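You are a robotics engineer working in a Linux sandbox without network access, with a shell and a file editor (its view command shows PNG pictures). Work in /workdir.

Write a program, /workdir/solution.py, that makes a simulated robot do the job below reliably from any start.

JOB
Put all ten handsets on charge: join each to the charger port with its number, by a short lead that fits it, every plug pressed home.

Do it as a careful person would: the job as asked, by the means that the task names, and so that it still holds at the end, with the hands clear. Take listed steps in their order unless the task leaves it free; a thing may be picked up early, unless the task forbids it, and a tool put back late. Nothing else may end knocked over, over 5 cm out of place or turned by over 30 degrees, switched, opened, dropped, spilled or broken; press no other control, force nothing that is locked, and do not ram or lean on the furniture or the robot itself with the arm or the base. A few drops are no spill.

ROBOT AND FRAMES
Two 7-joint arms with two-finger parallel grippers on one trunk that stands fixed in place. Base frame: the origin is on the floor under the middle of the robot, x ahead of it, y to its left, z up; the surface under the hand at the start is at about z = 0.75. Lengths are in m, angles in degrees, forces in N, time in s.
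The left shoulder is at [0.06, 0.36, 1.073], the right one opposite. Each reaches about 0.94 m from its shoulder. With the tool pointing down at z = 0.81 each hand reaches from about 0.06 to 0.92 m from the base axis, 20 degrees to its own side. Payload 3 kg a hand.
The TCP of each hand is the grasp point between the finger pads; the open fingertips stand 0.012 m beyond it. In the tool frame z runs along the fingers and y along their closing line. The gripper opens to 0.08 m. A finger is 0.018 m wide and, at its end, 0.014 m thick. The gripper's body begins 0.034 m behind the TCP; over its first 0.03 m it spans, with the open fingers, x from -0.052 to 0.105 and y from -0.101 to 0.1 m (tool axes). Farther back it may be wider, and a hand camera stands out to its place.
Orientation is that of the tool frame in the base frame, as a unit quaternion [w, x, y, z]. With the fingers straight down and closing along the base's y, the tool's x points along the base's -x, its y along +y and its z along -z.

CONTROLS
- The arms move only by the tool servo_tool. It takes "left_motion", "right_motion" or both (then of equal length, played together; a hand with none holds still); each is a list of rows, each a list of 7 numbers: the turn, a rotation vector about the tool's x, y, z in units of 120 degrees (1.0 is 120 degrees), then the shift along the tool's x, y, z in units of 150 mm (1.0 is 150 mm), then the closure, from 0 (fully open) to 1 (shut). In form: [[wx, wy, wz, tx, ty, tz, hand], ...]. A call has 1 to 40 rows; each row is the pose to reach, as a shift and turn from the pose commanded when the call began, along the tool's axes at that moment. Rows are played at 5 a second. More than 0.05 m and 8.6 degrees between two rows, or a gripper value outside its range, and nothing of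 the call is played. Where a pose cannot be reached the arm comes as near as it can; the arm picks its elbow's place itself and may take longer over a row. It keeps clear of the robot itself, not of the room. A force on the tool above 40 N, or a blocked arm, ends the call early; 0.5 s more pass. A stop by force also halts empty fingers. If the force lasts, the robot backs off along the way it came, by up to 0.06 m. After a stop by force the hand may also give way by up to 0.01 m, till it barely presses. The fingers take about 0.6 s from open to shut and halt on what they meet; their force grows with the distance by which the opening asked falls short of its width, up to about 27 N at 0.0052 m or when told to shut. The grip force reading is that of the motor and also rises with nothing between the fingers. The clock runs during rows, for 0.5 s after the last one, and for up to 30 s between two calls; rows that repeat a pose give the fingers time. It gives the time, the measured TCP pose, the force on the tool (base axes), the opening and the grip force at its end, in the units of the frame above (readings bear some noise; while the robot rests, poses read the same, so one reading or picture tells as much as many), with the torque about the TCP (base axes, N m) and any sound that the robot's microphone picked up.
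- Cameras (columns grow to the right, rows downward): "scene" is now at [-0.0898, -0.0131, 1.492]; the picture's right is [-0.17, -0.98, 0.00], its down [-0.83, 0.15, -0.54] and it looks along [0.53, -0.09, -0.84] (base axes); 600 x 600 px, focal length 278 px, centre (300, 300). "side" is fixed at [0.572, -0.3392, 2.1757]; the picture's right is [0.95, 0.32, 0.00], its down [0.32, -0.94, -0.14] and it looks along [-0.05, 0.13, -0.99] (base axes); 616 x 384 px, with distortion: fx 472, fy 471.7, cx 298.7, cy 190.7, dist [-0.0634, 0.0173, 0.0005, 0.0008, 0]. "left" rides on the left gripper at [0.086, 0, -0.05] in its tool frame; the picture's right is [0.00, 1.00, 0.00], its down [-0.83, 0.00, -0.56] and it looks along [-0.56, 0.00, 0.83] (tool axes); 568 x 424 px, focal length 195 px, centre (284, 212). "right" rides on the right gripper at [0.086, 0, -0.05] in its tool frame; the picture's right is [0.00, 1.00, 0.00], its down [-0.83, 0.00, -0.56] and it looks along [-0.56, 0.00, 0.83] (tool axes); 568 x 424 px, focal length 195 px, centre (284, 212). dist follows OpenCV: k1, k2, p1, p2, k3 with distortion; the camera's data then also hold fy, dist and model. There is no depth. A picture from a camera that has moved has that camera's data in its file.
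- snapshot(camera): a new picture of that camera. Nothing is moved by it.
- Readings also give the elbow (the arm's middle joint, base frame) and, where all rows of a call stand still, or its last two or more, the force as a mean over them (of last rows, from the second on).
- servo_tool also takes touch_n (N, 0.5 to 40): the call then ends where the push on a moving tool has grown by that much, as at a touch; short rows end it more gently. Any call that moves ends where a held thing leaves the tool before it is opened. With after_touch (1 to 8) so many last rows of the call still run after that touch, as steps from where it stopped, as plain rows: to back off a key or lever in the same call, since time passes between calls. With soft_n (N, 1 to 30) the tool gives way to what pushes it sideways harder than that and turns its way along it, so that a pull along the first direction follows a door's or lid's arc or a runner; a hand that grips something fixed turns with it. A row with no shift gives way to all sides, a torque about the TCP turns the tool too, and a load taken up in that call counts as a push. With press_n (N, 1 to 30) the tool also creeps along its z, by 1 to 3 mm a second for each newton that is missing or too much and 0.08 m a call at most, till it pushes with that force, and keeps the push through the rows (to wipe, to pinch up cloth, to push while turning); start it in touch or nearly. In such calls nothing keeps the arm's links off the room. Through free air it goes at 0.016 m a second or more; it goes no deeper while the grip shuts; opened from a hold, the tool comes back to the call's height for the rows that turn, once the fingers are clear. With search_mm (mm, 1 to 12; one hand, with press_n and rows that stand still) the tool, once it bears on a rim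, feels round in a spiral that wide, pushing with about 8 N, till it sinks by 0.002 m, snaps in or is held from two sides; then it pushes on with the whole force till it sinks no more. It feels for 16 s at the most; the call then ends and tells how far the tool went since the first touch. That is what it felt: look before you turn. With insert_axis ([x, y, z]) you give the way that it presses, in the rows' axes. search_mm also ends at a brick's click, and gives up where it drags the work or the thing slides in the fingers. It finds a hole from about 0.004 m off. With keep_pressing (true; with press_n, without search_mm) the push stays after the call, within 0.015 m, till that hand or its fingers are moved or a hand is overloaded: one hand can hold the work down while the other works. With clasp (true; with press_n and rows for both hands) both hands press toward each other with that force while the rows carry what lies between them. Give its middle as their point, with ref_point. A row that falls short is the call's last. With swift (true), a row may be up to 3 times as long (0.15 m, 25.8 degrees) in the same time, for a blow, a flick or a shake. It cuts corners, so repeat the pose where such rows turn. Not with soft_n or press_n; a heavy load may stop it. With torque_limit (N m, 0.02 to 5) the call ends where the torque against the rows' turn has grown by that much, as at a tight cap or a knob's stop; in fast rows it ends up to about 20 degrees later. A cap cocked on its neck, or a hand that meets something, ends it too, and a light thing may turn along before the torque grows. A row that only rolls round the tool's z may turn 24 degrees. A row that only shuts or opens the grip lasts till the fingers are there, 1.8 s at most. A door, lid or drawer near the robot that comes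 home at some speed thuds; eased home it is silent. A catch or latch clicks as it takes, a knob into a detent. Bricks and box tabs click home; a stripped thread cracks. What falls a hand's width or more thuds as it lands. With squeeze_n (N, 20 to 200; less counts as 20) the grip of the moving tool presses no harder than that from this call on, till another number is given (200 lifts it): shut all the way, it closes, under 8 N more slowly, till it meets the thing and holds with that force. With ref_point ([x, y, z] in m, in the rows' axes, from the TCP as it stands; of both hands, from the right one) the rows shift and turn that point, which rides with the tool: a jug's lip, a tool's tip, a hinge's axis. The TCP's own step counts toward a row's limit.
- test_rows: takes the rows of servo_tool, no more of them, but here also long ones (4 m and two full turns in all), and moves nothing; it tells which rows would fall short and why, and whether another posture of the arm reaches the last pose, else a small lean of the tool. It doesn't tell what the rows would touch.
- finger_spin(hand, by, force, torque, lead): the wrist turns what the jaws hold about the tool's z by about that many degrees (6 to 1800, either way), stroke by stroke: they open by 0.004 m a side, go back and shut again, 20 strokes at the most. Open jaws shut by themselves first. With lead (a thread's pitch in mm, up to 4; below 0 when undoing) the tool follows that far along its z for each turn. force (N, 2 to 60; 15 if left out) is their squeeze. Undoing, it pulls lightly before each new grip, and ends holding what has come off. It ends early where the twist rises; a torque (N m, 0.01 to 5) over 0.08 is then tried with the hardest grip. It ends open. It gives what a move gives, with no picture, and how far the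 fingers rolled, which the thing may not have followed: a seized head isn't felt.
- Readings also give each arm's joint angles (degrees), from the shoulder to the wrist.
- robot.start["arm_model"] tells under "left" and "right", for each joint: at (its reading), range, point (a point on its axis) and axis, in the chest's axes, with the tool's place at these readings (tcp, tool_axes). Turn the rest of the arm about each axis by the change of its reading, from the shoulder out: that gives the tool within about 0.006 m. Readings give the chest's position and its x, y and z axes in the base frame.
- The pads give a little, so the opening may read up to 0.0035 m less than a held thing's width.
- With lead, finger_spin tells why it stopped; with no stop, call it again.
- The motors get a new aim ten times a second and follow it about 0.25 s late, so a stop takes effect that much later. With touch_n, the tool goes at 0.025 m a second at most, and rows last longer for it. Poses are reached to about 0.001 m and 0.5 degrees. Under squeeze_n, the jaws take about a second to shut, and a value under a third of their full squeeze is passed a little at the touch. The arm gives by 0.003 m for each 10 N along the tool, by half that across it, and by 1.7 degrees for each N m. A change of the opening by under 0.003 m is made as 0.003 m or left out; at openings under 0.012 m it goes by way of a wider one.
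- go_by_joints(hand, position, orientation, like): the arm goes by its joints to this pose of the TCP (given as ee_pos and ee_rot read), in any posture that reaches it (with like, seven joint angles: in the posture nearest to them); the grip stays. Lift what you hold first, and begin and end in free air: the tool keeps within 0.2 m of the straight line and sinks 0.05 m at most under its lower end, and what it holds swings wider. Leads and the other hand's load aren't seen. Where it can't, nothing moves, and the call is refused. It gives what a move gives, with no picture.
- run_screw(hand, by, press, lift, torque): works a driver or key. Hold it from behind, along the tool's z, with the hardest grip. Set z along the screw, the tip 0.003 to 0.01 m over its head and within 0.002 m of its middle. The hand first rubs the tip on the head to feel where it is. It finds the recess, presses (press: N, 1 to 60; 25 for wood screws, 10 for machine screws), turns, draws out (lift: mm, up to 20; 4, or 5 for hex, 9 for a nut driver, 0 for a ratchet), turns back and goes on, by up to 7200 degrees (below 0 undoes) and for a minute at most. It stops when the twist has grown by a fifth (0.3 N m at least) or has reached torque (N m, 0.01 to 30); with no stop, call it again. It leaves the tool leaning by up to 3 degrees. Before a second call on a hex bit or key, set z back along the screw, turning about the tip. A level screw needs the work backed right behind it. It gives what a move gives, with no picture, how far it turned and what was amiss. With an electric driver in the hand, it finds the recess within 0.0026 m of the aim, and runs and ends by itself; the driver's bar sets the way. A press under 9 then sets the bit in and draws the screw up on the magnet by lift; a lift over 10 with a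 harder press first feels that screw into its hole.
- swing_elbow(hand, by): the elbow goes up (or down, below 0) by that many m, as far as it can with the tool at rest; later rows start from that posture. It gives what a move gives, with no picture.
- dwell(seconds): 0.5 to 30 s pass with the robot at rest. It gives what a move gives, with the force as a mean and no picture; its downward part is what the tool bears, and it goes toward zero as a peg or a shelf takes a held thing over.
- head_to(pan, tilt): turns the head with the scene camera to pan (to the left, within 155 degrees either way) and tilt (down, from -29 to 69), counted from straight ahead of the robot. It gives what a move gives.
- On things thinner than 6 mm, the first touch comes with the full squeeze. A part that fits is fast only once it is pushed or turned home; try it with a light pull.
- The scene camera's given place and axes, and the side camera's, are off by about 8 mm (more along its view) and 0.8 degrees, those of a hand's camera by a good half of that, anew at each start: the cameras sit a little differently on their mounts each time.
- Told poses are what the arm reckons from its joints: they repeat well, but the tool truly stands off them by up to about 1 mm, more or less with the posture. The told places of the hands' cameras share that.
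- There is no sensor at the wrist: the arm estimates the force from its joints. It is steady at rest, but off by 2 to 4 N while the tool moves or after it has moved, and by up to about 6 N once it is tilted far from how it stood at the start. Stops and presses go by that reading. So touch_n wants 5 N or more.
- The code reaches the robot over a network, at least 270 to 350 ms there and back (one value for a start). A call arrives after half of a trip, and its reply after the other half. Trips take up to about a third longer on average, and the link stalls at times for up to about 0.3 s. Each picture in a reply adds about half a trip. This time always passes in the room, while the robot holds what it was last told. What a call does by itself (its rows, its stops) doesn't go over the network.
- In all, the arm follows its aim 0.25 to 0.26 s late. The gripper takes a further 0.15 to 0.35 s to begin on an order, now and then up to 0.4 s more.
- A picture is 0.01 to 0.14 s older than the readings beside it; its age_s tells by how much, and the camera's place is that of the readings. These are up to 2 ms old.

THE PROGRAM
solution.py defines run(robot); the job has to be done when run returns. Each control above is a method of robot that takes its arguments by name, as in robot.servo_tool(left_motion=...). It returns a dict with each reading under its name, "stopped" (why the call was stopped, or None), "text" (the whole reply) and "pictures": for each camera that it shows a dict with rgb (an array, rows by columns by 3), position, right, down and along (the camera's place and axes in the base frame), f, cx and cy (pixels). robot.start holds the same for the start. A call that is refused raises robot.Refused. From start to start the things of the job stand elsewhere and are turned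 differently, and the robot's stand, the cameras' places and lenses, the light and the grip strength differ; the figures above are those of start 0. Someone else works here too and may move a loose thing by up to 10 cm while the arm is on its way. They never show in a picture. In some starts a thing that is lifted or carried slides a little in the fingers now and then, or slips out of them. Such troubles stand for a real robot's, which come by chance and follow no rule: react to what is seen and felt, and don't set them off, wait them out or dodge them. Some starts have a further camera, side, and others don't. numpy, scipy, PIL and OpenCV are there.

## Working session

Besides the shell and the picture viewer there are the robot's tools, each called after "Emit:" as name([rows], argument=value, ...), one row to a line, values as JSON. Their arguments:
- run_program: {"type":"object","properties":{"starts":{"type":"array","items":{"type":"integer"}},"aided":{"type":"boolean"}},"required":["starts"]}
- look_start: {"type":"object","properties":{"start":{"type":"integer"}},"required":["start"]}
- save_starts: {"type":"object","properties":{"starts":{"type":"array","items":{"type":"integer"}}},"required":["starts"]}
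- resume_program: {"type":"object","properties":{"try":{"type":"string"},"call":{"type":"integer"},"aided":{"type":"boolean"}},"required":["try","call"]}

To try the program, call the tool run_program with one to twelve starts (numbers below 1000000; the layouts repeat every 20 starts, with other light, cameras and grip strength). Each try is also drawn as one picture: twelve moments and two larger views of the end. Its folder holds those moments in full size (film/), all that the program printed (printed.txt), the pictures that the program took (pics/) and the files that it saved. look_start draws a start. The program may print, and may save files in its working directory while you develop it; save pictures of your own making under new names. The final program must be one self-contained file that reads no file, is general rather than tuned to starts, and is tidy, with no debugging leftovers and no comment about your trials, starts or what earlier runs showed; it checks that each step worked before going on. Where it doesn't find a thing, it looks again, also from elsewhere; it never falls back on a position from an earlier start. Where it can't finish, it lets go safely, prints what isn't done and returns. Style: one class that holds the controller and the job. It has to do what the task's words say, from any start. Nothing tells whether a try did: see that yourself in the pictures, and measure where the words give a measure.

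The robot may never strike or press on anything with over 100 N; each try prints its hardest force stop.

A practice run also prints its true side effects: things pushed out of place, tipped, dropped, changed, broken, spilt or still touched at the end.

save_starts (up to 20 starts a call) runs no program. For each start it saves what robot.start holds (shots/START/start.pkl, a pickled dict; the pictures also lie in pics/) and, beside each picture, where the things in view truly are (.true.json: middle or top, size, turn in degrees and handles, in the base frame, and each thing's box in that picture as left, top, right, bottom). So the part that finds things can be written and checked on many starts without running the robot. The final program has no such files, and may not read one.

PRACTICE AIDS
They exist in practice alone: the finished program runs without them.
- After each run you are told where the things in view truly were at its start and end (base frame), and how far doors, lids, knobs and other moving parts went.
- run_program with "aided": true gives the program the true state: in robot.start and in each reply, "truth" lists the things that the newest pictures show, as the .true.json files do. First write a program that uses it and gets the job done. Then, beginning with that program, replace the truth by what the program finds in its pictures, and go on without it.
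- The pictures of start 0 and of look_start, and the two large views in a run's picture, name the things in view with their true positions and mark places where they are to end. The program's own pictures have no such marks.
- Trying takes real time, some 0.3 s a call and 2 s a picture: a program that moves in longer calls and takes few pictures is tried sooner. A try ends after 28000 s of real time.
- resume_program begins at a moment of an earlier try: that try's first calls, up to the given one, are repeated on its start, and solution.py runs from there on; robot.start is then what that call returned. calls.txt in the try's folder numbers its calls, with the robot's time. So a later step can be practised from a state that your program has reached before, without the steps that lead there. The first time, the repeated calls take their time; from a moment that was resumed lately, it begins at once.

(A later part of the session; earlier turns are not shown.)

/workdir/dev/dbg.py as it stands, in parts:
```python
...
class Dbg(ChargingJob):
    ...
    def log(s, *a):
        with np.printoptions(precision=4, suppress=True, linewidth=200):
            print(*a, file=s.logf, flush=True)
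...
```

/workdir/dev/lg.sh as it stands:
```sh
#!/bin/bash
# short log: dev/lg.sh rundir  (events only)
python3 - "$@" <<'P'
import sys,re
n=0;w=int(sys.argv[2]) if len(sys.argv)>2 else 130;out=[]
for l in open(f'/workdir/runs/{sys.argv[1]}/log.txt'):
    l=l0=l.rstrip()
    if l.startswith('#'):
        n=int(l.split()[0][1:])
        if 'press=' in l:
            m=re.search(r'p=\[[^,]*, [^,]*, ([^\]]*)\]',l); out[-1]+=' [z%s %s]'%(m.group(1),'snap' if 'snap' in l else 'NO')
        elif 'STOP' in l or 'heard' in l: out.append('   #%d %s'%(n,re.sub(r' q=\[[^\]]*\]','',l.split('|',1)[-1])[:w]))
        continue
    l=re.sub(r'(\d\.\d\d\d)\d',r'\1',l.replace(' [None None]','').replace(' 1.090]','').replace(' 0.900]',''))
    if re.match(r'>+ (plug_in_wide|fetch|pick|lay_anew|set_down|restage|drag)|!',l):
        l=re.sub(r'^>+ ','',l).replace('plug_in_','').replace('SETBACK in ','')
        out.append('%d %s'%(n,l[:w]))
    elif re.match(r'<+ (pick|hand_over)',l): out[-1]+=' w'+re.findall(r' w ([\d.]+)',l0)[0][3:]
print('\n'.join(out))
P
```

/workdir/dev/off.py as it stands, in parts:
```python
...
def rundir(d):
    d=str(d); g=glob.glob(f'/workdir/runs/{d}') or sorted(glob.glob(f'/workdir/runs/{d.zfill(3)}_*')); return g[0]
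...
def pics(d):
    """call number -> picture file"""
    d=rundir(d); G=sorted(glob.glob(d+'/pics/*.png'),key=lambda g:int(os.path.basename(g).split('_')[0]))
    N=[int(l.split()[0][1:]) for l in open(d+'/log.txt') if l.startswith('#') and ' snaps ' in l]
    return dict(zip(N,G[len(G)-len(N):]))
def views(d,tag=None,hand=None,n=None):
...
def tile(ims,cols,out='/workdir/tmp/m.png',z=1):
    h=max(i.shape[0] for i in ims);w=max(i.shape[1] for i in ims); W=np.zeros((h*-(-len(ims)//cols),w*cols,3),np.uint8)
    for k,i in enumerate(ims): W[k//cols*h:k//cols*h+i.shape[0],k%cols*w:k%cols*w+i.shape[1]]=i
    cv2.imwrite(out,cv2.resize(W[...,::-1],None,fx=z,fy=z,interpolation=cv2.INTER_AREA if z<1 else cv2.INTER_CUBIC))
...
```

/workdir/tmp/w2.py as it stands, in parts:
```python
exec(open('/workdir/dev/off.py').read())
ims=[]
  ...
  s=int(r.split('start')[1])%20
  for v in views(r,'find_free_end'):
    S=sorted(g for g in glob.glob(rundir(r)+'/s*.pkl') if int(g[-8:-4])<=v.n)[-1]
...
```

```bash
cd /workdir; for s in 2 4; do echo == $s; dev/lg.sh 022_start$s 110; done
```

```text
== 2
26 wide [<slot 9>]
35 fetch [<b wide 0.80 (0.315,-0.404) 87 c45>]
55 pick [right <b wide 0.92 (0.348,-0.054) 246 c24> w148 w072 [z0.7991 snap]
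80 pick [left <b black 0.86 (0.362,-0.098) 90 c43> w099 w099 [z0.8962 snap]
102 wide [<slot 10>]
105 pick [right <w wide 0.87 (0.332,0.060) 281 c45> w152 w072 [z0.8005 snap]
130 pick [left <w white 0.82 (0.381,-0.121) 87 c44> w110 w110 [z0.9294 NO] [z0.9257 snap]
154 wide [<slot 7>]
160 fetch [<b wide 0.89 (0.509,-0.400) 86 c45>]
171 fetch [<b wide 0.85 (0.459,-0.366) 52 c45>]
186 pick [right <b wide 0.89 (0.350,-0.133) 233 c21> w148 w072 [z0.8037 snap]
211 lay_anew [<slot 7> -0.115]
   #216  p=[0.3959, -0.0796, 1.1133] w=0.0068 F=[-0.9, -1.6, 0.0]  heard: pop [z0.8052 snap]
226 lay_anew [<slot 7> -0.065]
   #231  p=[0.3983, -0.0822, 1.1141] w=0.0068 F=[0.8, -2.2, 0.4]  heard: pop [z0.8062 snap]
241 !!! small the free end does not come to lie within reach
250 lay_anew [<slot 7> -0.115]
   #255  p=[0.3975, -0.0805, 1.1138] w=0.0068 F=[1.3, -2.9, -1.5]  heard: pop [z0.8096 NO] [z0.8072 snap]
266 lay_anew [<slot 7> -0.065]
   #271  p=[0.3975, -0.081, 1.1138] w=0.0068 F=[0.1, -3.2, -1.3]  heard: pop [z0.8085 snap]
281 !!! small the free end does not come to lie within reach
290 lay_anew [<slot 7> -0.115]
   #295  p=[0.3954, -0.0796, 1.1134] w=0.0068 F=[0.7, -3.4, -1.5]  heard: pop [z0.811 snap]
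305 lay_anew [<slot 7> -0.065]
   #310  p=[0.398, -0.0803, 1.1139] w=0.0065 F=[1.6, -3.9, -0.6]  heard: pop [z0.8107 snap]
320 pick [left <b black edge 0.81 (0.368,-0.034) 118 c27> w068 w068 [z0.8971 snap]
342 wide [<slot 8>]
345 fetch [<w wide 0.89 (0.415,-0.075) 317 c45>]
364 pick [right <w wide 0.86 (0.358,-0.090) 294 c18> w152 w072 [z0.8022 snap]
390 pick [left <w white 0.82 (0.370,-0.100) 98 c40> w118 w122 [z0.9259 snap]
413 wide [<slot 5>]
422 fetch [<b wide 0.88 (0.677,-0.372) 71 c45>]
445 fetch [<b wide 0.87 (0.656,0.064) 284 c45>]
462 fetch [<b wide 0.77 (0.547,0.124) 317 c45>]
482 pick [right <b wide 0.85 (0.424,0.107) 304 c45> w152 w072 [z0.8003 snap]
507 pick [left <b black 0.85 (0.387,0.087) 90 c42> w118 w122 [z0.8978 snap]
529 wide [<slot 6>]
532 fetch [<w wide 0.86 (0.382,-0.324) 81 c45>]
554 pick [right <w wide 0.92 (0.360,-0.009) 291 c17> w160 w072 [z0.8054 snap]
580 pick [left <w white edge 0.84 (0.386,-0.052) 116 c33> w057 w057 [z0.9265 snap]
602 wide [<slot 2>]
614 fetch [<b black 0.84 (0.617,-0.428) 32 c17>]
631 fetch [<b black 0.88 (0.357,0.022) 285 c24>]
650 fetch [<b black 0.89 (0.355,0.022) 276 c45>]
669 fetch [<b black 0.81 (0.354,0.024) 318 c13>]
688 fetch [<b black 0.86 (0.356,0.027) 264 c43>]
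707 fetch [<b black 0.78 (0.351,0.024) 328 c12>]
726 fetch [<b black 0.78 (0.351,0.022) 317 c15>]
732 !!! look_closely the plug is not where it was seen
737 wide [<slot 2>]
741 fetch [<b black 0.76 (0.352,0.022) 319 c16>]
747 !!! look_closely the plug is not where it was seen
752 wide [<slot 2>]
759 fetch [<b black edge 0.68 (0.393,0.250) 28 c19>]
782 pick [right <b wide 0.86 (0.353,0.106) 256 c30> w148 w072 [z0.8015 snap]
808 pick [left <b black edge 0.77 (0.319,0.054) 186 c41> w072 w068 [z0.9025 NO] [z0.9014 NO] [z0.905 NO] [z0.9043 NO] [z0.9047 NO] [z0.9046 NO]
837 !!! press_home the plug did not go home
838 set_down [right <slot 2>]
855 lay_anew [<slot 2> -0.115]
   #860  p=[0.3966, 0.1102, 1.1135] w=0.0072 F=[0.4, -1.2, -2.3]  heard: pop [z0.8035 snap]
876 lay_anew [<slot 2> -0.065]
   #881  p=[0.3965, 0.1095, 1.1143] w=0.0068 F=[1.3, -2.8, -1.6]  heard: pop [z0.8063 snap]
897 !!! small the free end does not come to lie within reach
912 lay_anew [<slot 2> -0.115]
   #917  p=[0.395, 0.1094, 1.1142] w=0.0068 F=[1.7, -2.5, -2.2]  heard: pop [z0.8079 snap]
933 lay_anew [<slot 2> -0.065]
   #938  p=[0.395, 0.1091, 1.1142] w=0.0068 F=[1.2, -2.0, -2.6]  heard: pop [z0.814 NO] [z0.8154 NO] [z0.8138 NO]
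950 !!! press_home the plug did not go home
951 set_down [left <slot 2>]
   #954  p=[0.3619, -0.0629, 0.7886] w=0.0068 F=[2.2, -2.9, 0.2] STOP  5 (left hand): the force on the tool changed by
954 !!! set_down stopped in row 5 (left hand): the force on the tool changed by as much as was asked; the commande
958 wide [<slot 2>]
962 pick [right <b wide 0.90 (0.339,-0.093) 54 c4> w148 w068 [z0.8037 snap]
994 lay_anew [<slot 2> -0.115]
   #999  p=[0.3964, 0.1096, 1.1142] w=0.0068 F=[2.0, -3.3, -1.9]  heard: pop [z0.805 snap]
1015 lay_anew [<slot 2> -0.065]
   #1020  p=[0.3966, 0.1105, 1.1135] w=0.0068 F=[1.4, -2.8, -2.4]  heard: pop [z0.807 snap]
1036 !!! small the free end does not come to lie within reach
== 4
26 wide [<slot 9>]
35 fetch [<b wide 0.92 (0.284,-0.319) 107 c45>]
55 pick [right <b wide 0.89 (0.305,-0.054) 260 c26> w151 w073 [z0.8005 snap]
81 pick [left <b black edge 0.78 (0.320,-0.205) 110 c30> w071 w071 [z0.8972 snap]
104 wide [<slot 10>]
111 fetch [<w wide 0.86 (0.431,-0.395) 98 c45>]
125 pick [right <w wide 0.92 (0.309,-0.055) 272 c26> w151 w073 [z0.8038 snap]
151 pick [left <w white edge 0.78 (0.318,-0.242) 107 c30> w060 w060 [z0.9291 snap]
173 wide [<slot 7>]
177 fetch [<b wide 0.82 (0.361,-0.238) 45 c14>]
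195 pick [right <b wide 0.90 (0.302,-0.052) 237 c24> w151 w071 [z0.8042 snap]
220 pick [left <b black 0.78 (0.309,-0.080) 91 c43> w100 w100 [z0.8969 snap]
242 wide [<slot 8>]
251 fetch [<w wide 0.93 (0.527,-0.443) 114 c45>]
266 pick [right <w wide 0.89 (0.302,-0.050) 241 c45> w151 w073 [z0.8023 snap]
292 pick [left <w white edge 0.79 (0.326,-0.177) 109 c31> w060 w060 [z0.9261 snap]
314 wide [<slot 5>]
321 fetch [<b wide 0.85 (0.592,-0.414) 41 c45>]
335 pick [right <b wide 0.89 (0.313,-0.058) 282 c45> w151 w073 [z0.8044 NO] [z0.8035 NO] [z0.8104 NO] [z0.8096 NO] [z0.8088 NO] [z0.8086 NO]
367 !!! press_home the plug did not go home
368 set_down [left <slot 5>]
375 wide [<slot 5>]
391 fetch [<b wide 0.84 (0.547,0.112) 280 c45>]
   #392  p=[0.5452, 0.1238, 1.0595] w=0.0323 F=[-0.5, 0.2, -1.1]  heard: thud
407 pick [right <b wide 0.91 (0.308,-0.053) 276 c45> w151 w073 [z0.8003 snap]
432 pick [left <b black 0.81 (0.334,0.020) 92 c42> w121 w122 [z0.9057 NO] [z0.905 NO]
453 !!! press_home the plug has slipped
454 set_down [right <slot 5>]
472 pick [left <b black edge 0.70 (0.308,0.014) 48 c42> w073 w071 [z0.8952 NO] [z0.8868 NO] [z0.8872 NO] [z0.8861 NO] [z0.8862 NO] [z0.886 NO]
501 !!! press_home the plug did not go home
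502 set_down [right <slot 5>]
   #508  p=[0.308, 0.0154, 1.0601] w=0.0262 F=[0.0, 1.9, -1.8]  heard: thud
519 lay_anew [<slot 5> -0.115]
   #524  p=[0.3467, -0.0537, 1.1121] w=0.0077 F=[0.5, 0.7, -0.4]  heard: pop [z0.8067 snap]
542 lay_anew [<slot 5> -0.065]
   #547  p=[0.3469, -0.0559, 1.1139] w=0.0070 F=[0.0, -0.3, -0.8]  heard: pop [z0.8165 NO] [z0.8206 NO]
556 !!! press_home the plug has slipped
557 set_down [left <slot 5>]
   #560  p=[0.3132, -0.1145, 0.798] w=0.0036 F=[0.7, -1.3, 0.0] STOP  4 (left hand): the force on the tool changed by 
560 !!! set_down stopped in row 4 (left hand): the force on the tool changed by as much as was asked; the commande
564 wide [<slot 5>]
568 fetch [<b black 0.87 (0.350,0.009) 270 c5>]
587 fetch [<b black 0.83 (0.314,-0.050) 185 c4>]
605 fetch [<b black 0.86 (0.299,-0.050) 198 c4>]
623 fetch [<b black edge 0.87 (0.302,-0.053) 212 c4>]
641 fetch [<b black edge 0.81 (0.298,-0.052) 224 c4>]
647 !!! look_closely the plug is not where it was seen
652 wide [<slot 5>]
656 fetch [<b black edge 0.82 (0.298,-0.052) 224 c4>]
674 fetch [<b wide edge 0.88 (0.311,-0.035) 191 c4>]
692 pick [right <b wide 0.68 (0.319,0.114) 351 c3>
695 !!! pick the plug cannot be reached as it lies
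```

```bash
cd /workdir; sed -n '/^#147 /,/^#180 /p' runs/022_start13/log.txt | cut -c1-230
```

```text
#147 t=337.8 r=416 snaps camer=right 
<<<< scan [<b wide 0.79 (0.5634,-0.4950) 77 c45> <b black edge 0.78 (0.6028,-0.5059) 77 c45>] [None None]
<<< choose_plug <w wide 0.83 (0.3915,-0.0326) 297 c16> [None None]
>>> pick [right <w wide 0.83 (0.3915,-0.0326) 297 c16> 1.090]
>>>> look_closely [right <w wide 0.83 (0.3915,-0.0326) 297 c16> <>]
#148 t=344.1 r=420 servo right=19 | p=[0.3944, -0.0334, 1.0592] w=0.0323 F=[-0.1, -0.6, 0.3] q=[27, -13, 17, 135, 4, 59, -76] 
#149 t=345.9 r=421 servo right=5 | p=[0.392, -0.0344, 0.8388] w=0.0323 F=[0.0, 0.1, 0.3] q=[27, 13, 16, 144, -9, 24, -66] 
#150 t=345.9 r=422 snaps camer=right 
<<<< look_closely <w wide 0.88 (0.3901,-0.0333) 297 c8> [None None]
#151 t=349.1 r=424 servo right=4 | p=[0.3917, -0.0352, 0.7821] w=0.0252 F=[0.2, 0.4, 1.4] q=[30, 22, 12, 142, -15, 16, -62] 
#152 t=351.1 r=426 servo touch=14 right=6 | p=[0.3907, -0.0353, 0.7639] w=0.0252 F=[-0.4, 0.7, 1.5] q=[32, 25, 9, 142, -17, 14, -60] 
#153 t=352.6 r=427 servo right=1 | p=[0.391, -0.0345, 0.7642] w=0.0150 F=[0.1, 0.4, 1.4] q=[32, 25, 9, 142, -17, 14, -60] 
<<< pick None [None <held wide face [-0.0015  0.      0.0102] w 0.0150>]
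#154 t=358.4 r=435 servo right=24 | p=[0.4304, -0.009, 1.0662] w=0.0150 F=[0.0, 0.6, 2.4] q=[34, -14, 3, 142, 64, 39, -101] 
>> hand_over [right]
#155 t=361.6 r=440 go_by hand=left | p=[0.471, 0.0789, 1.1406] w=0.0282 F=[-0.3, 1.1, -1.1] q=[44, -26, -10, 148, 52, 22, -1] 
#156 t=364.2 r=443 servo left_=9 | p=[0.4262, 0.0246, 1.0855] w=0.0323 F=[-0.6, 1.3, 0.4] q=[56, -20, -8, 150, 71, 9, -11] 
#157 t=365.6 r=445 servo touch=10 left_=3 | p=[0.4264, 0.015, 1.0764] w=0.0323 F=[-0.8, 1.1, 0.1] q=[58, -18, -8, 149, 76, 8, -16] 
#158 t=367.1 r=447 servo left_=1 | p=[0.4265, 0.0154, 1.0761] w=0.0071 F=[-0.9, 2.4, -0.2] q=[58, -18, -8, 149, 76, 8, -16] 
#159 t=368.5 r=449 servo right=1 | p=[0.4308, -0.0085, 1.0659] w=0.0320 F=[0.3, 1.1, 2.2] q=[34, -14, 3, 142, 64, 40, -100] 
#160 t=370.6 r=452 servo right=6 | p=[0.4313, -0.0708, 1.1705] w=0.0320 F=[0.3, 1.3, 0.4] q=[28, -27, -1, 140, 50, 55, -89] 
#161 t=372.9 r=455 go_by hand=right | p=[0.3601, -0.4002, 1.3996] w=0.0320 F=[0.1, 2.2, 1.1] q=[-4, -34, -2, 101, -1, 113, -56] 
<< hand_over None [<held wide face [ 0.004  -0.      0.0233] w 0.0071> None]
>> seat_wide [<slot 10>]
#162 t=375.4 r=459 servo left_=8 | p=[0.4363, -0.2143, 1.0541] w=0.0071 F=[0.3, -0.2, -0.2] q=[37, 22, 27, 97, -33, 58, 78] 
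#163 t=378.4 r=464 servo left_=15 | p=[0.4854, -0.3625, 0.847] w=0.0071 F=[-0.4, 0.2, 0.9] q=[58, 80, 18, 25, -39, 69, 72]  left hand out of reach, approached as far as the arm can: row 11 (row 11: the arm is stretched; short by 0
#164 t=379.5 r=466 servo left_=2 | p=[0.4854, -0.3626, 0.8458] w=0.0071 F=[-0.2, 0.0, 0.5] q=[58, 80, 18, 25, -38, 68, 72]  left hand out of reach, approached as far as the arm can: row 1 (row 1: the arm is stretched; short by 0.0
!!! SETBACK in seat_wide the left hand fell short of its aim
> recover [<slot 10>]
#165 t=381.0 r=470 servo right=1 | p=[0.3604, -0.3997, 1.3992] w=0.0258 F=[-0.5, 0.2, 0.5] q=[-4, -34, -2, 101, -1, 113, -56] 
>> set_down [left <slot 10>]
#166 t=386.3 r=482 servo left_=22 | p=[0.4312, 0.0367, 1.0602] w=0.0071 F=[0.2, -0.1, -0.2] q=[34, -15, 9, 141, -17, 40, 56] 
#167 t=389.3 r=490 servo left_=11 | p=[0.4132, -0.164, 0.8052] w=0.0071 F=[0.5, 0.9, 0.5] q=[47, 36, 10, 112, -50, 30, 98] 
#168 t=391.0 r=495 servo touch=10 left_=4 | p=[0.4116, -0.1636, 0.7851] w=0.0071 F=[1.3, -0.2, 0.7] q=[48, 38, 9, 111, -52, 28, 100] 
#169 t=392.4 r=497 servo left_=1 | p=[0.4117, -0.1636, 0.7852] w=0.0262 F=[0.8, -0.4, 0.4] q=[48, 38, 9, 111, -51, 29, 100] 
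#170 t=394.2 r=500 servo left_=5 | p=[0.3814, -0.1636, 0.8698] w=0.0262 F=[1.1, 0.3, 0.0] q=[46, 26, 14, 118, -44, 35, 95] 
#171 t=396.1 r=501 servo left_=5 | p=[0.3807, -0.1641, 1.0602] w=0.0262 F=[0.8, -0.3, 0.3] q=[43, 8, 21, 113, -26, 53, 78] 
#172 t=400.2 r=504 go_by hand=left | p=[0.3602, 0.4002, 1.4002] w=0.0262 F=[0.4, -0.8, -0.3] q=[-5, -34, -2, 101, -1, 113, -56] 
> plug_in_wide [<slot 10>]
>> take_lead [white]
>>> choose_plug [white]
>>>> scan [front 0]
#173 t=403.3 r=506 servo right=11 | p=[0.495, -0.1017, 1.0622] w=0.0320 F=[-0.4, -1.3, 0.0] q=[-2, 5, 30, 113, 7, 81, 26] 
#174 t=405.1 r=507 go_by hand=right | p=[0.4952, -0.1016, 1.0617] w=0.0320 F=[-0.1, -0.5, -0.1] q=[21, 4, 7, 112, 8, 82, 25] 
#175 t=406.6 r=508 servo right=3 | p=[0.4955, -0.1036, 0.9435] w=0.0320 F=[-0.4, -0.3, 0.6] q=[21, 12, 7, 121, 8, 65, 23] 
#176 t=406.6 r=509 snaps camer=right 
<<<< scan [<w wide 0.87 (0.3987,-0.1382) 253 c45> <w white 0.82 (0.4102,0.0126) 60 c18> <w white 0.82 (0.4377,0.1464) 113 c45> <w wide edge 0.78 (0.4393,0.1381) 112 c45> <w wide 0.77 (0.4821,0.0824) 291 c10>] [None None]
<<< choose_plug <w wide 0.87 (0.3987,-0.1382) 253 c45> [None None]
>>> pick [right <w wide 0.87 (0.3987,-0.1382) 253 c45> 1.090]
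>>>> look_closely [right <w wide 0.87 (0.3987,-0.1382) 253 c45> <>]
#177 t=413.0 r=517 servo right=14 | p=[0.3982, -0.1399, 1.0607] w=0.0320 F=[0.6, -0.7, 0.6] q=[29, -25, 4, 146, 2, 59, -42] 
#178 t=414.9 r=519 servo right=5 | p=[0.3976, -0.141, 0.8384] w=0.0320 F=[-0.1, 0.6, 0.9] q=[28, 5, 4, 156, -1, 19, -40] 
#179 t=414.9 r=520 snaps camer=right 
<<<< look_closely <w wide 0.78 (0.3986,-0.1369) 252 c8> [None None]
!!! SETBACK in pick the plug cannot be reached as it lies
> recover [<slot 10>]
#180 t=417.1 r=522 servo left_=1 | p=[0.3599, 0.4002, 1.4002] w=0.0262 F=[-0.1, 0.3, -0.1] q=[-5, -34, -2, 101, -1, 113, -56] 
```

View /workdir/runs/022_start2/film.png

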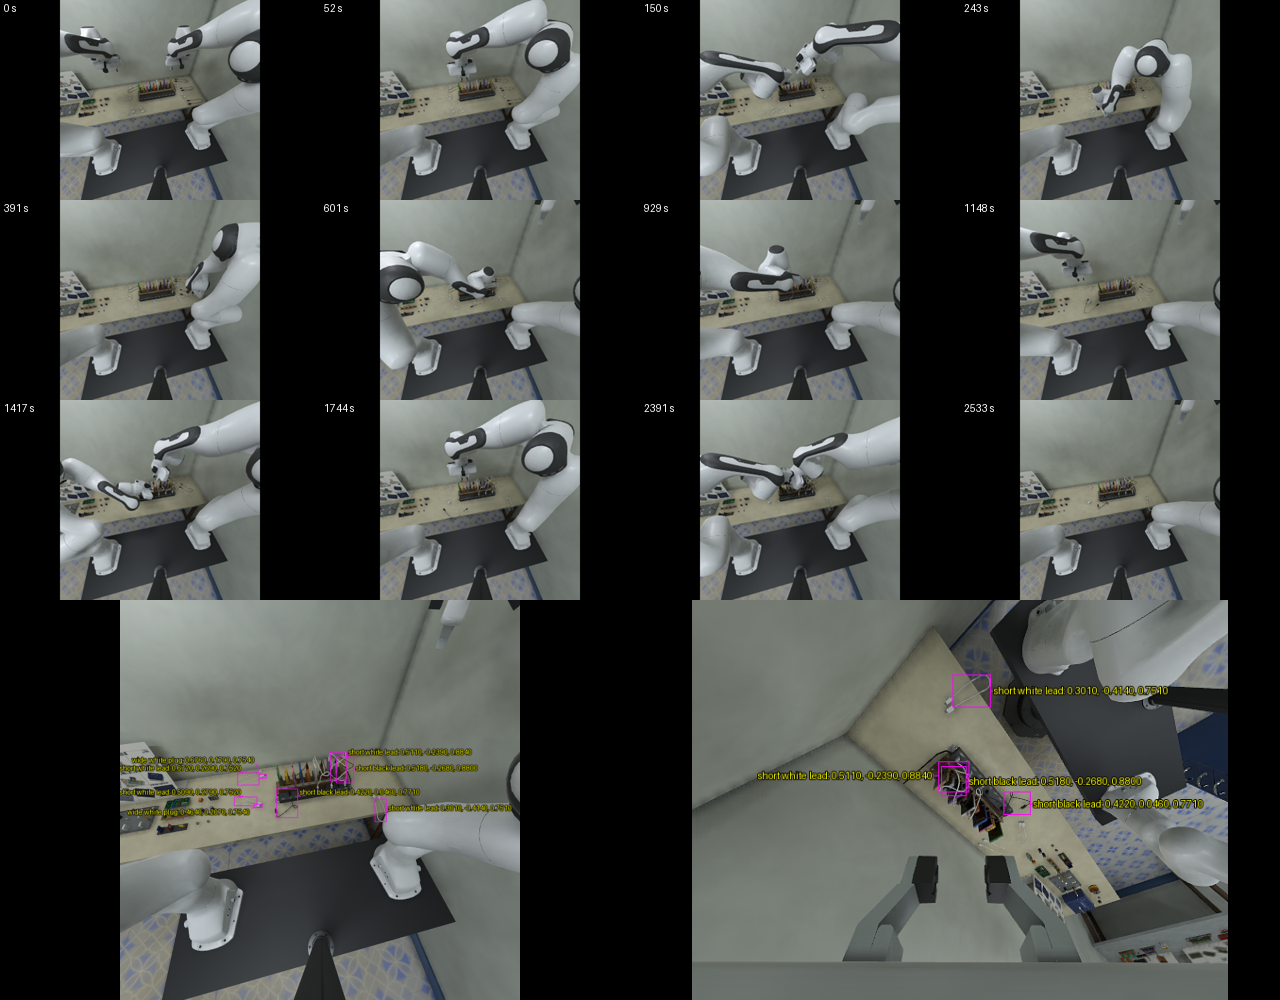

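```bash
cd /workdir; cat tmp/w2.py; cat > tmp/x1.py <<'EOF'
exec(open('/workdir/dev/off.py').read())
run=sys.argv[1]; ns=[int(a) for a in sys.argv[2:]]
V=[v for v in views(run,'find_free_end')]
print([v.n for v in V])
V=[v for v in V if v.n in ns]
ims=[]
for v in V:
    im=v.rgb[:300].copy(); cv2.putText(im,str(v.n),(4,16),0,0.55,(255,255,0),2); ims.append(im)
if ims: tile(ims,3)
EOF
python3 tmp/x1.py 022_start2; grep -n "find_free_end" runs/022_start2/log.txt | head -40
```

```text
exec(open('/workdir/dev/off.py').read())
ims=[]
for r in sys.argv[1:]:
  s=int(r.split('start')[1])%20
  for v in views(r,'find_free_end'):
    S=sorted(g for g in glob.glob(rundir(r)+'/s*.pkl') if int(g[-8:-4])<=v.n)[-1]
    j=job(v,s); st=pickle.load(open(S,'rb')); j.slots=st['slots']; j.arms=st['arms']
    slot=[x for x in j.slots if x.ends_in==1][-1 if 0 else 0]
    P=j.plugs_in(v,(FRONT, slot.v - 0.25), (0.05, slot.v + 0.3),shapes_of([slot.colour], wide=False))
    for p in P:
        if (p.face - slot.port) @ heading(p.yaw) <0 or not len(p.cable): continue
        c=j.local(np.c_[p.cable[:,:2],0*p.cable[:,0]])[:,:2]-[0,slot.v]
        print(r[2:],v.n,slot.number,p.colour[0],'%.2f'%p.score,len(c),(j.local(p.middle)[:2]-[0,slot.v]).round(3),int(p.yaw),'end',c[-1].round(3),int(p.cable[-1,2]%360),'near',np.linalg.norm(c,axis=1).min().round(3))
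    if P: ims.append(draw(P[0].plan,P,0.62))
tile(ims[:24],4)
[80, 130, 211, 226, 241, 250, 266, 281, 290, 305, 320, 390, 507, 580, 808, 849, 852, 855, 870, 873, 876, 891, 894, 897, 906, 909, 912, 927, 930, 933, 988, 991, 994, 1009, 1012, 1015, 1030, 1033, 1036]
104:>> find_free_end [<slot 9>]
108:<< find_free_end <b black 0.86 (0.3628,-0.0985) 90 c43> [None None]
179:>> find_free_end [<slot 10>]
183:<< find_free_end <w white 0.82 (0.3810,-0.1215) 87 c44> [None None]
301:>> find_free_end [<slot 7>]
320:>> find_free_end [<slot 7>]
339:>> find_free_end [<slot 7>]
351:>> find_free_end [<slot 7>]
372:>> find_free_end [<slot 7>]
391:>> find_free_end [<slot 7>]
403:>> find_free_end [<slot 7>]
423:>> find_free_end [<slot 7>]
442:>> find_free_end [<slot 7>]
446:<< find_free_end <b black edge 0.81 (0.3681,-0.0348) 118 c27> [None None]
544:>> find_free_end [<slot 8>]
548:<< find_free_end <w white 0.82 (0.3707,-0.1005) 98 c40> [None None]
720:>> find_free_end [<slot 5>]
725:<< find_free_end <b black 0.85 (0.3871,0.0870) 90 c42> [None None]
826:>> find_free_end [<slot 6>]
830:<< find_free_end <w white edge 0.84 (0.3861,-0.0527) 116 c33> [None None]
1156:>> find_free_end [<slot 2>]
1160:<< find_free_end <b black edge 0.77 (0.3190,0.0546) 186 c41> [None None]
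1209:>> find_free_end [<slot 2>]
1235:>> find_free_end [<slot 2>]
1260:>> find_free_end [<slot 2>]
1278:>> find_free_end [<slot 2>]
1304:>> find_free_end [<slot 2>]
1387:>> find_free_end [<slot 2>]
1413:>> find_free_end [<slot 2>]
1438:>> find_free_end [<slot 2>]
```

```bash
cd /workdir; python3 tmp/x1.py 022_start2 211 226 241 320 808 849 870 891 988 1009 1030 1033 >/dev/null
```

```text
(no output)
```

View /workdir/tmp/m.png

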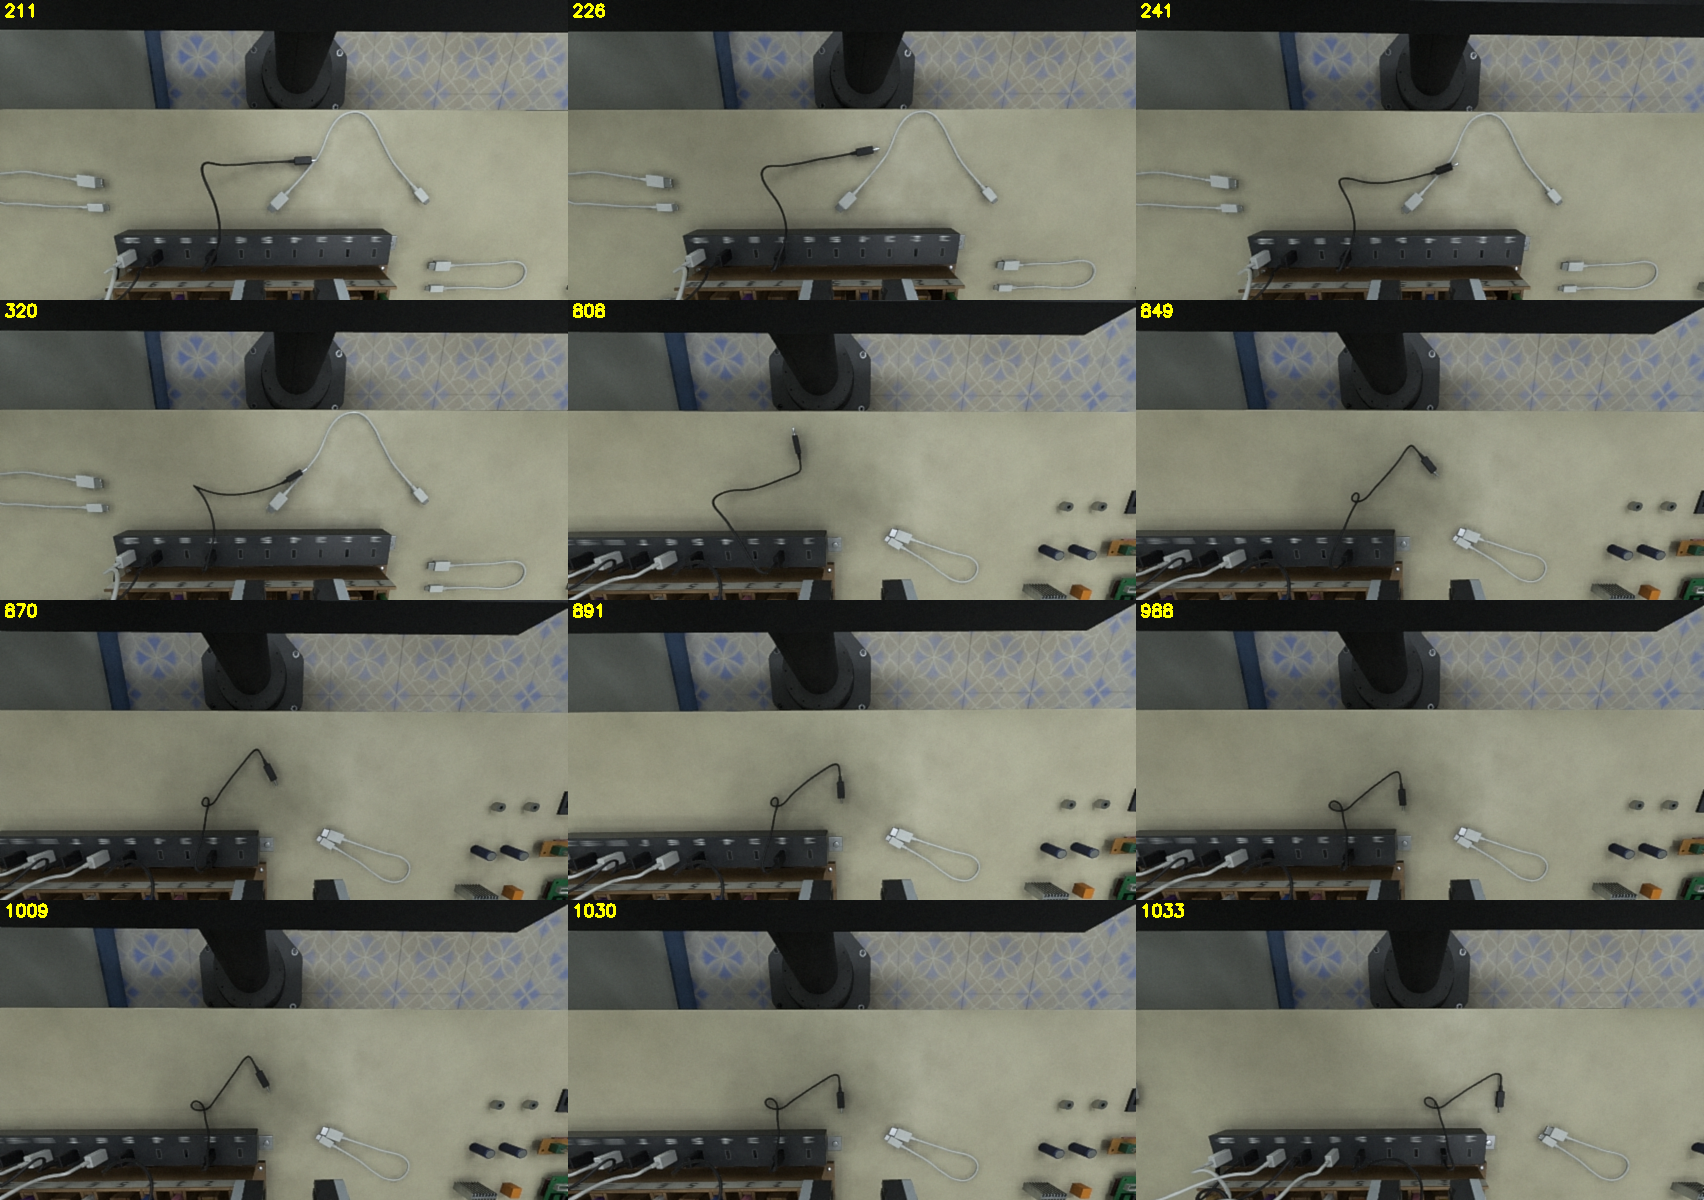

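```bash
cd /workdir; sed -n '/^#349 /,/^#368 /p' runs/022_start4/log.txt | cut -c1-250; sed -n '/^#449 /,/^#454 /p' runs/022_start4/log.txt | cut -c1-250;  sed -n '/^#457 /,/^#472 /p' runs/022_start1/log.txt | cut -c1-250
```

```text
#349 t=835.1 r=1176 go_by hand=right | p=[0.36, -0.4005, 1.4004] w=0.0321 F=[0.3, 2.0, -0.4] q=[-5, -34, -2, 101, -1, 113, -57] 
<< hand_over None [<held wide face [ 0.0039 -0.      0.024 ] w 0.0073> None]
>> seat_wide [<slot 5>]
#350 t=840.5 r=1185 servo left_=23 | p=[0.3371, 0.0244, 1.0569] w=0.0073 F=[1.2, 0.8, -0.3] q=[8, -34, 44, 150, 24, 44, 6] 
#351 t=842.1 r=1187 servo left_=4 | p=[0.3384, 0.0252, 1.0538] w=0.0073 F=[0.7, 0.3, -0.2] q=[-1, -40, 55, 149, 25, 45, 34] 
#352 t=844.3 r=1190 go_by hand=left | p=[0.3385, 0.0258, 1.0531] w=0.0073 F=[1.0, -0.6, 1.5] q=[39, -25, 15, 150, -14, 42, 63] 
#353 t=848.1 r=1196 servo left_=15 | p=[0.4267, -0.1353, 0.823] w=0.0073 F=[1.7, -0.1, 0.0] q=[39, 32, 16, 116, -53, 30, 97] 
>>> press_home [left [ 0.4322 -0.1346  0.779 ] 180]
#354 t=848.1 r=1197 snaps camer=left 
#355 t=849.8 r=1199 servo left_=2 | p=[0.4281, -0.1346, 0.8165] w=0.0073 F=[0.0, -0.1, 1.0] q=[39, 33, 15, 116, -54, 30, 98] 
#356 t=855.2 r=1209 servo left_=10 press=16 searc=5 | p=[0.4262, -0.1347, 0.8044] w=0.0073 F=[0.8, 0.1, 0.1] q=[41, 34, 13, 115, -56, 30, 101] STOP  10 (left hand): sank the left : [-0.0018, 0.0003, -0.0054]
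#357 t=858.0 r=1215 servo left_=10 press=24 soft_=5 | p=[0.4261, -0.1349, 0.8035] w=0.0073 F=[-0.1, 4.5, 23.2] q=[41, 34, 13, 115, -56, 29, 101] 
#358 t=859.8 r=1219 servo left_=5 | p=[0.4262, -0.1334, 0.8036] w=0.0073 F=[5.4, -8.1, -12.6] q=[41, 34, 13, 116, -56, 29, 101] 
#359 t=861.0 r=1222 servo left_=1 | p=[0.4254, -0.1345, 0.8322] w=0.0073 F=[0.4, -0.1, -0.4] q=[40, 31, 15, 117, -53, 31, 98] 
#360 t=862.4 r=1225 servo left_=3 | p=[0.4279, -0.1355, 0.8162] w=0.0073 F=[0.6, 1.4, 1.1] q=[42, 34, 14, 114, -50, 34, 105] 
#361 t=868.9 r=1249 servo left_=10 press=16 searc=5 | p=[0.4242, -0.1346, 0.8104] w=0.0073 F=[0.3, 0.4, 1.4] q=[43, 34, 12, 115, -52, 33, 108] STOP  10 (left hand): sank the left : [-0.0039, 0.0004, -0.0001]
#362 t=871.7 r=1255 servo left_=10 press=24 soft_=5 | p=[0.4247, -0.1352, 0.8096] w=0.0073 F=[-1.8, 5.3, 23.7] q=[44, 34, 12, 115, -53, 33, 109] 
#363 t=873.1 r=1259 servo left_=3 | p=[0.4239, -0.1334, 0.8132] w=0.0073 F=[0.2, 0.2, -0.7] q=[43, 33, 12, 115, -52, 33, 108] 
#364 t=874.6 r=1262 servo left_=3 | p=[0.4278, -0.1345, 0.8158] w=0.0073 F=[-0.3, 1.0, 0.8] q=[38, 33, 15, 117, -56, 25, 89] 
#365 t=892.2 r=1300 servo left_=10 press=16 searc=5 | p=[0.4335, -0.1359, 0.8088] w=0.0075 F=[2.0, 1.9, 3.4] q=[40, 34, 13, 116, -54, 26, 92]  the left : [0.0053, -0.0016, -0.0008]
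#366 t=895.0 r=1306 servo left_=10 press=24 soft_=5 | p=[0.4333, -0.1355, 0.8086] w=0.0073 F=[1.2, 3.1, 22.7] q=[41, 34, 12, 116, -55, 25, 93] 
#367 t=896.6 r=1310 servo left_=4 | p=[0.4323, -0.1336, 0.8122] w=0.0073 F=[1.0, -0.7, 0.3] q=[40, 33, 13, 116, -54, 26, 92] 
!!! SETBACK in press_home the plug did not go home
> recover [<slot 5>]
#368 t=897.8 r=1313 servo right=1 | p=[0.3599, -0.3997, 1.4002] w=0.0262 F=[1.5, 0.8, 0.4] q=[-5, -34, -2, 101, -1, 113, -56] 
#449 t=1087.6 r=1573 snaps camer=right 
#450 t=1090.7 r=1581 servo right=9 | p=[0.5076, -0.134, 0.9103] w=0.0122 F=[-0.7, 0.8, 0.4] q=[21, 7, 6, 137, -2, 37, 28] 
#451 t=1108.4 r=1623 servo right=10 press=16 searc=5 | p=[0.5137, -0.1339, 0.9057] w=0.0102 F=[-2.4, 2.8, 4.2] q=[20, 8, 6, 136, -2, 36, 28]  the right : [0.0056, -0.0005, -0.0019]
#452 t=1111.2 r=1628 servo right=10 press=24 soft_=5 | p=[0.5146, -0.1342, 0.905] w=0.0100 F=[-3.5, 1.6, 24.3] q=[20, 8, 6, 136, -2, 35, 29] 
#453 t=1112.6 r=1631 servo right=3 | p=[0.5125, -0.1362, 0.9071] w=0.0100 F=[-1.2, -0.8, -1.3] q=[20, 8, 6, 136, -2, 37, 28] 
!!! SETBACK in press_home the plug has slipped
> recover [<slot 5>]
#454 t=1114.0 r=1633 servo left_=1 | p=[0.3603, 0.3999, 1.4002] w=0.0260 F=[0.2, 0.5, -2.0] q=[-4, -34, -2, 101, -1, 113, -56] 
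#457 t=1132.7 r=1624 go_by hand=left | p=[0.3591, 0.4005, 1.4004] w=0.0323 F=[0.4, 0.1, 0.9] q=[-5, -34, -2, 101, -1, 113, -56] 
<< hand_over None [None <held white face [-0.0002  0.      0.0235] w 0.0112>]
#458 t=1136.9 r=1633 servo right=12 | p=[0.5091, -0.2479, 0.9583] w=0.0112 F=[-1.7, -0.1, 0.4] q=[1, -5, 13, 143, 2, 42, -77] 
>> press_home [right [ 0.5089 -0.2481  0.902 ] 270]
#459 t=1136.9 r=1635 snaps camer=right 
#460 t=1139.0 r=1639 servo right=4 | p=[0.508, -0.2487, 0.9376] w=0.0112 F=[0.1, 0.0, 2.9] q=[1, -2, 13, 144, 1, 39, -77] 
#461 t=1153.2 r=1671 servo right=10 press=16 searc=5 | p=[0.5061, -0.2432, 0.917] w=0.0112 F=[-0.6, 1.7, 5.1] q=[1, 0, 13, 144, 0, 36, -75] STOP  10 (right hand): sank the right : [-0.003, 0.0056, -0.0198]
#462 t=1156.0 r=1677 servo right=10 press=24 soft_=5 | p=[0.5088, -0.2422, 0.9165] w=0.0112 F=[0.0, 2.0, 23.9] q=[1, 1, 13, 144, -1, 36, -75] 
#463 t=1158.0 r=1681 servo right=6 | p=[0.5063, -0.2432, 0.9343] w=0.0112 F=[-0.1, 2.1, -0.1] q=[1, -2, 13, 144, 1, 39, -76] 
#464 t=1159.2 r=1683 servo right=2 | p=[0.5091, -0.2479, 0.9365] w=0.0112 F=[-0.3, 2.2, -1.0] q=[1, -2, 13, 144, 0, 38, -86] 
#465 t=1165.9 r=1695 servo right=10 press=16 searc=5 | p=[0.5093, -0.2431, 0.9263] w=0.0112 F=[-0.3, -2.2, 0.5] q=[2, -1, 13, 143, 0, 37, -85] STOP  10 (right hand): sank the right : [0.0002, 0.0048, -0.0064]
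#466 t=1168.7 r=1700 servo right=10 press=24 soft_=5 | p=[0.51, -0.2411, 0.9141] w=0.0112 F=[-4.4, 0.0, 23.9] q=[2, 1, 13, 144, -2, 35, -84] 
#467 t=1170.9 r=1704 servo right=7 | p=[0.5089, -0.2431, 0.9344] w=0.0112 F=[-0.7, -0.7, -0.6] q=[2, -2, 13, 143, 0, 39, -85] 
#468 t=1172.3 r=1707 servo right=3 | p=[0.5089, -0.2479, 0.9373] w=0.0112 F=[0.5, -0.3, 2.8] q=[1, -2, 13, 144, 0, 38, -66] 
#469 t=1175.5 r=1713 servo right=10 press=16 searc=5 | p=[0.5092, -0.2462, 0.9271] w=0.0112 F=[-0.4, -0.7, 3.4] q=[2, -1, 13, 144, 0, 37, -66] STOP  10 (right hand): sank the right : [-0.0004, 0.0012, -0.0051]
#470 t=1178.4 r=1718 servo right=10 press=24 soft_=5 | p=[0.5101, -0.2455, 0.9266] w=0.0112 F=[-4.5, -0.9, 23.6] q=[2, -1, 13, 144, 0, 36, -66] 
#471 t=1180.1 r=1720 servo right=4 | p=[0.5085, -0.2466, 0.9348] w=0.0112 F=[1.0, -0.2, -0.7] q=[2, -2, 13, 144, 1, 38, -66] 
!!! SETBACK in press_home the plug did not go home
> recover [<slot 8>]
#472 t=1181.5 r=1722 servo left_=1 | p=[0.36, 0.4, 1.4004] w=0.0262 F=[-0.3, 0.6, 1.7] q=[-4, -34, -2, 101, -1, 113, -56] 
```

```bash
cd /workdir; cat > tmp/x2.py <<'EOF'
exec(open('/workdir/dev/off.py').read())
# pictures just before press_home, with the outcome
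ims=[]
for run in sys.argv[1:]:
    P=pics(run); L=open(rundir(run)+'/log.txt').read().split('\n')
    for i,l in enumerate(L):
        if l.lstrip('>').startswith(' press_home') and l.startswith('>'):
            n=int(L[i+1].split()[0][1:]); k=i+2; res=''
            while k<len(L) and L[k].startswith('#') and (' servo ' in L[k]):
                if 'press=' in L[k]: res+='S' if 'snap' in L[k] else 'n'
                if 'S' in res: break
                k+=1
            w=L[i+2].split('w=')[1][:6] if 'w=' in L[i+2] else ''
            im=cv2.imread(P[n])[...,::-1][185:335,214:354].copy(); im=cv2.resize(im,None,fx=1.5,fy=1.5,interpolation=cv2.INTER_CUBIC)
            cv2.putText(im,'%s:%d %s %s'%(run.split('start')[1],n,w[3:],res),(4,16),0,0.55,(255,255,0) if 'S' in res else (255,0,0),2); ims.append((l.split('[')[1][:4],im))
tile([i for h,i in ims if h=='left'],9,'/workdir/tmp/m.png'); tile([i for h,i in ims if h=='righ'],8,'/workdir/tmp/m2.png')
EOF
python3 tmp/x2.py 022_start1 022_start2 022_start4 022_start13
```

```text
(no output)
```

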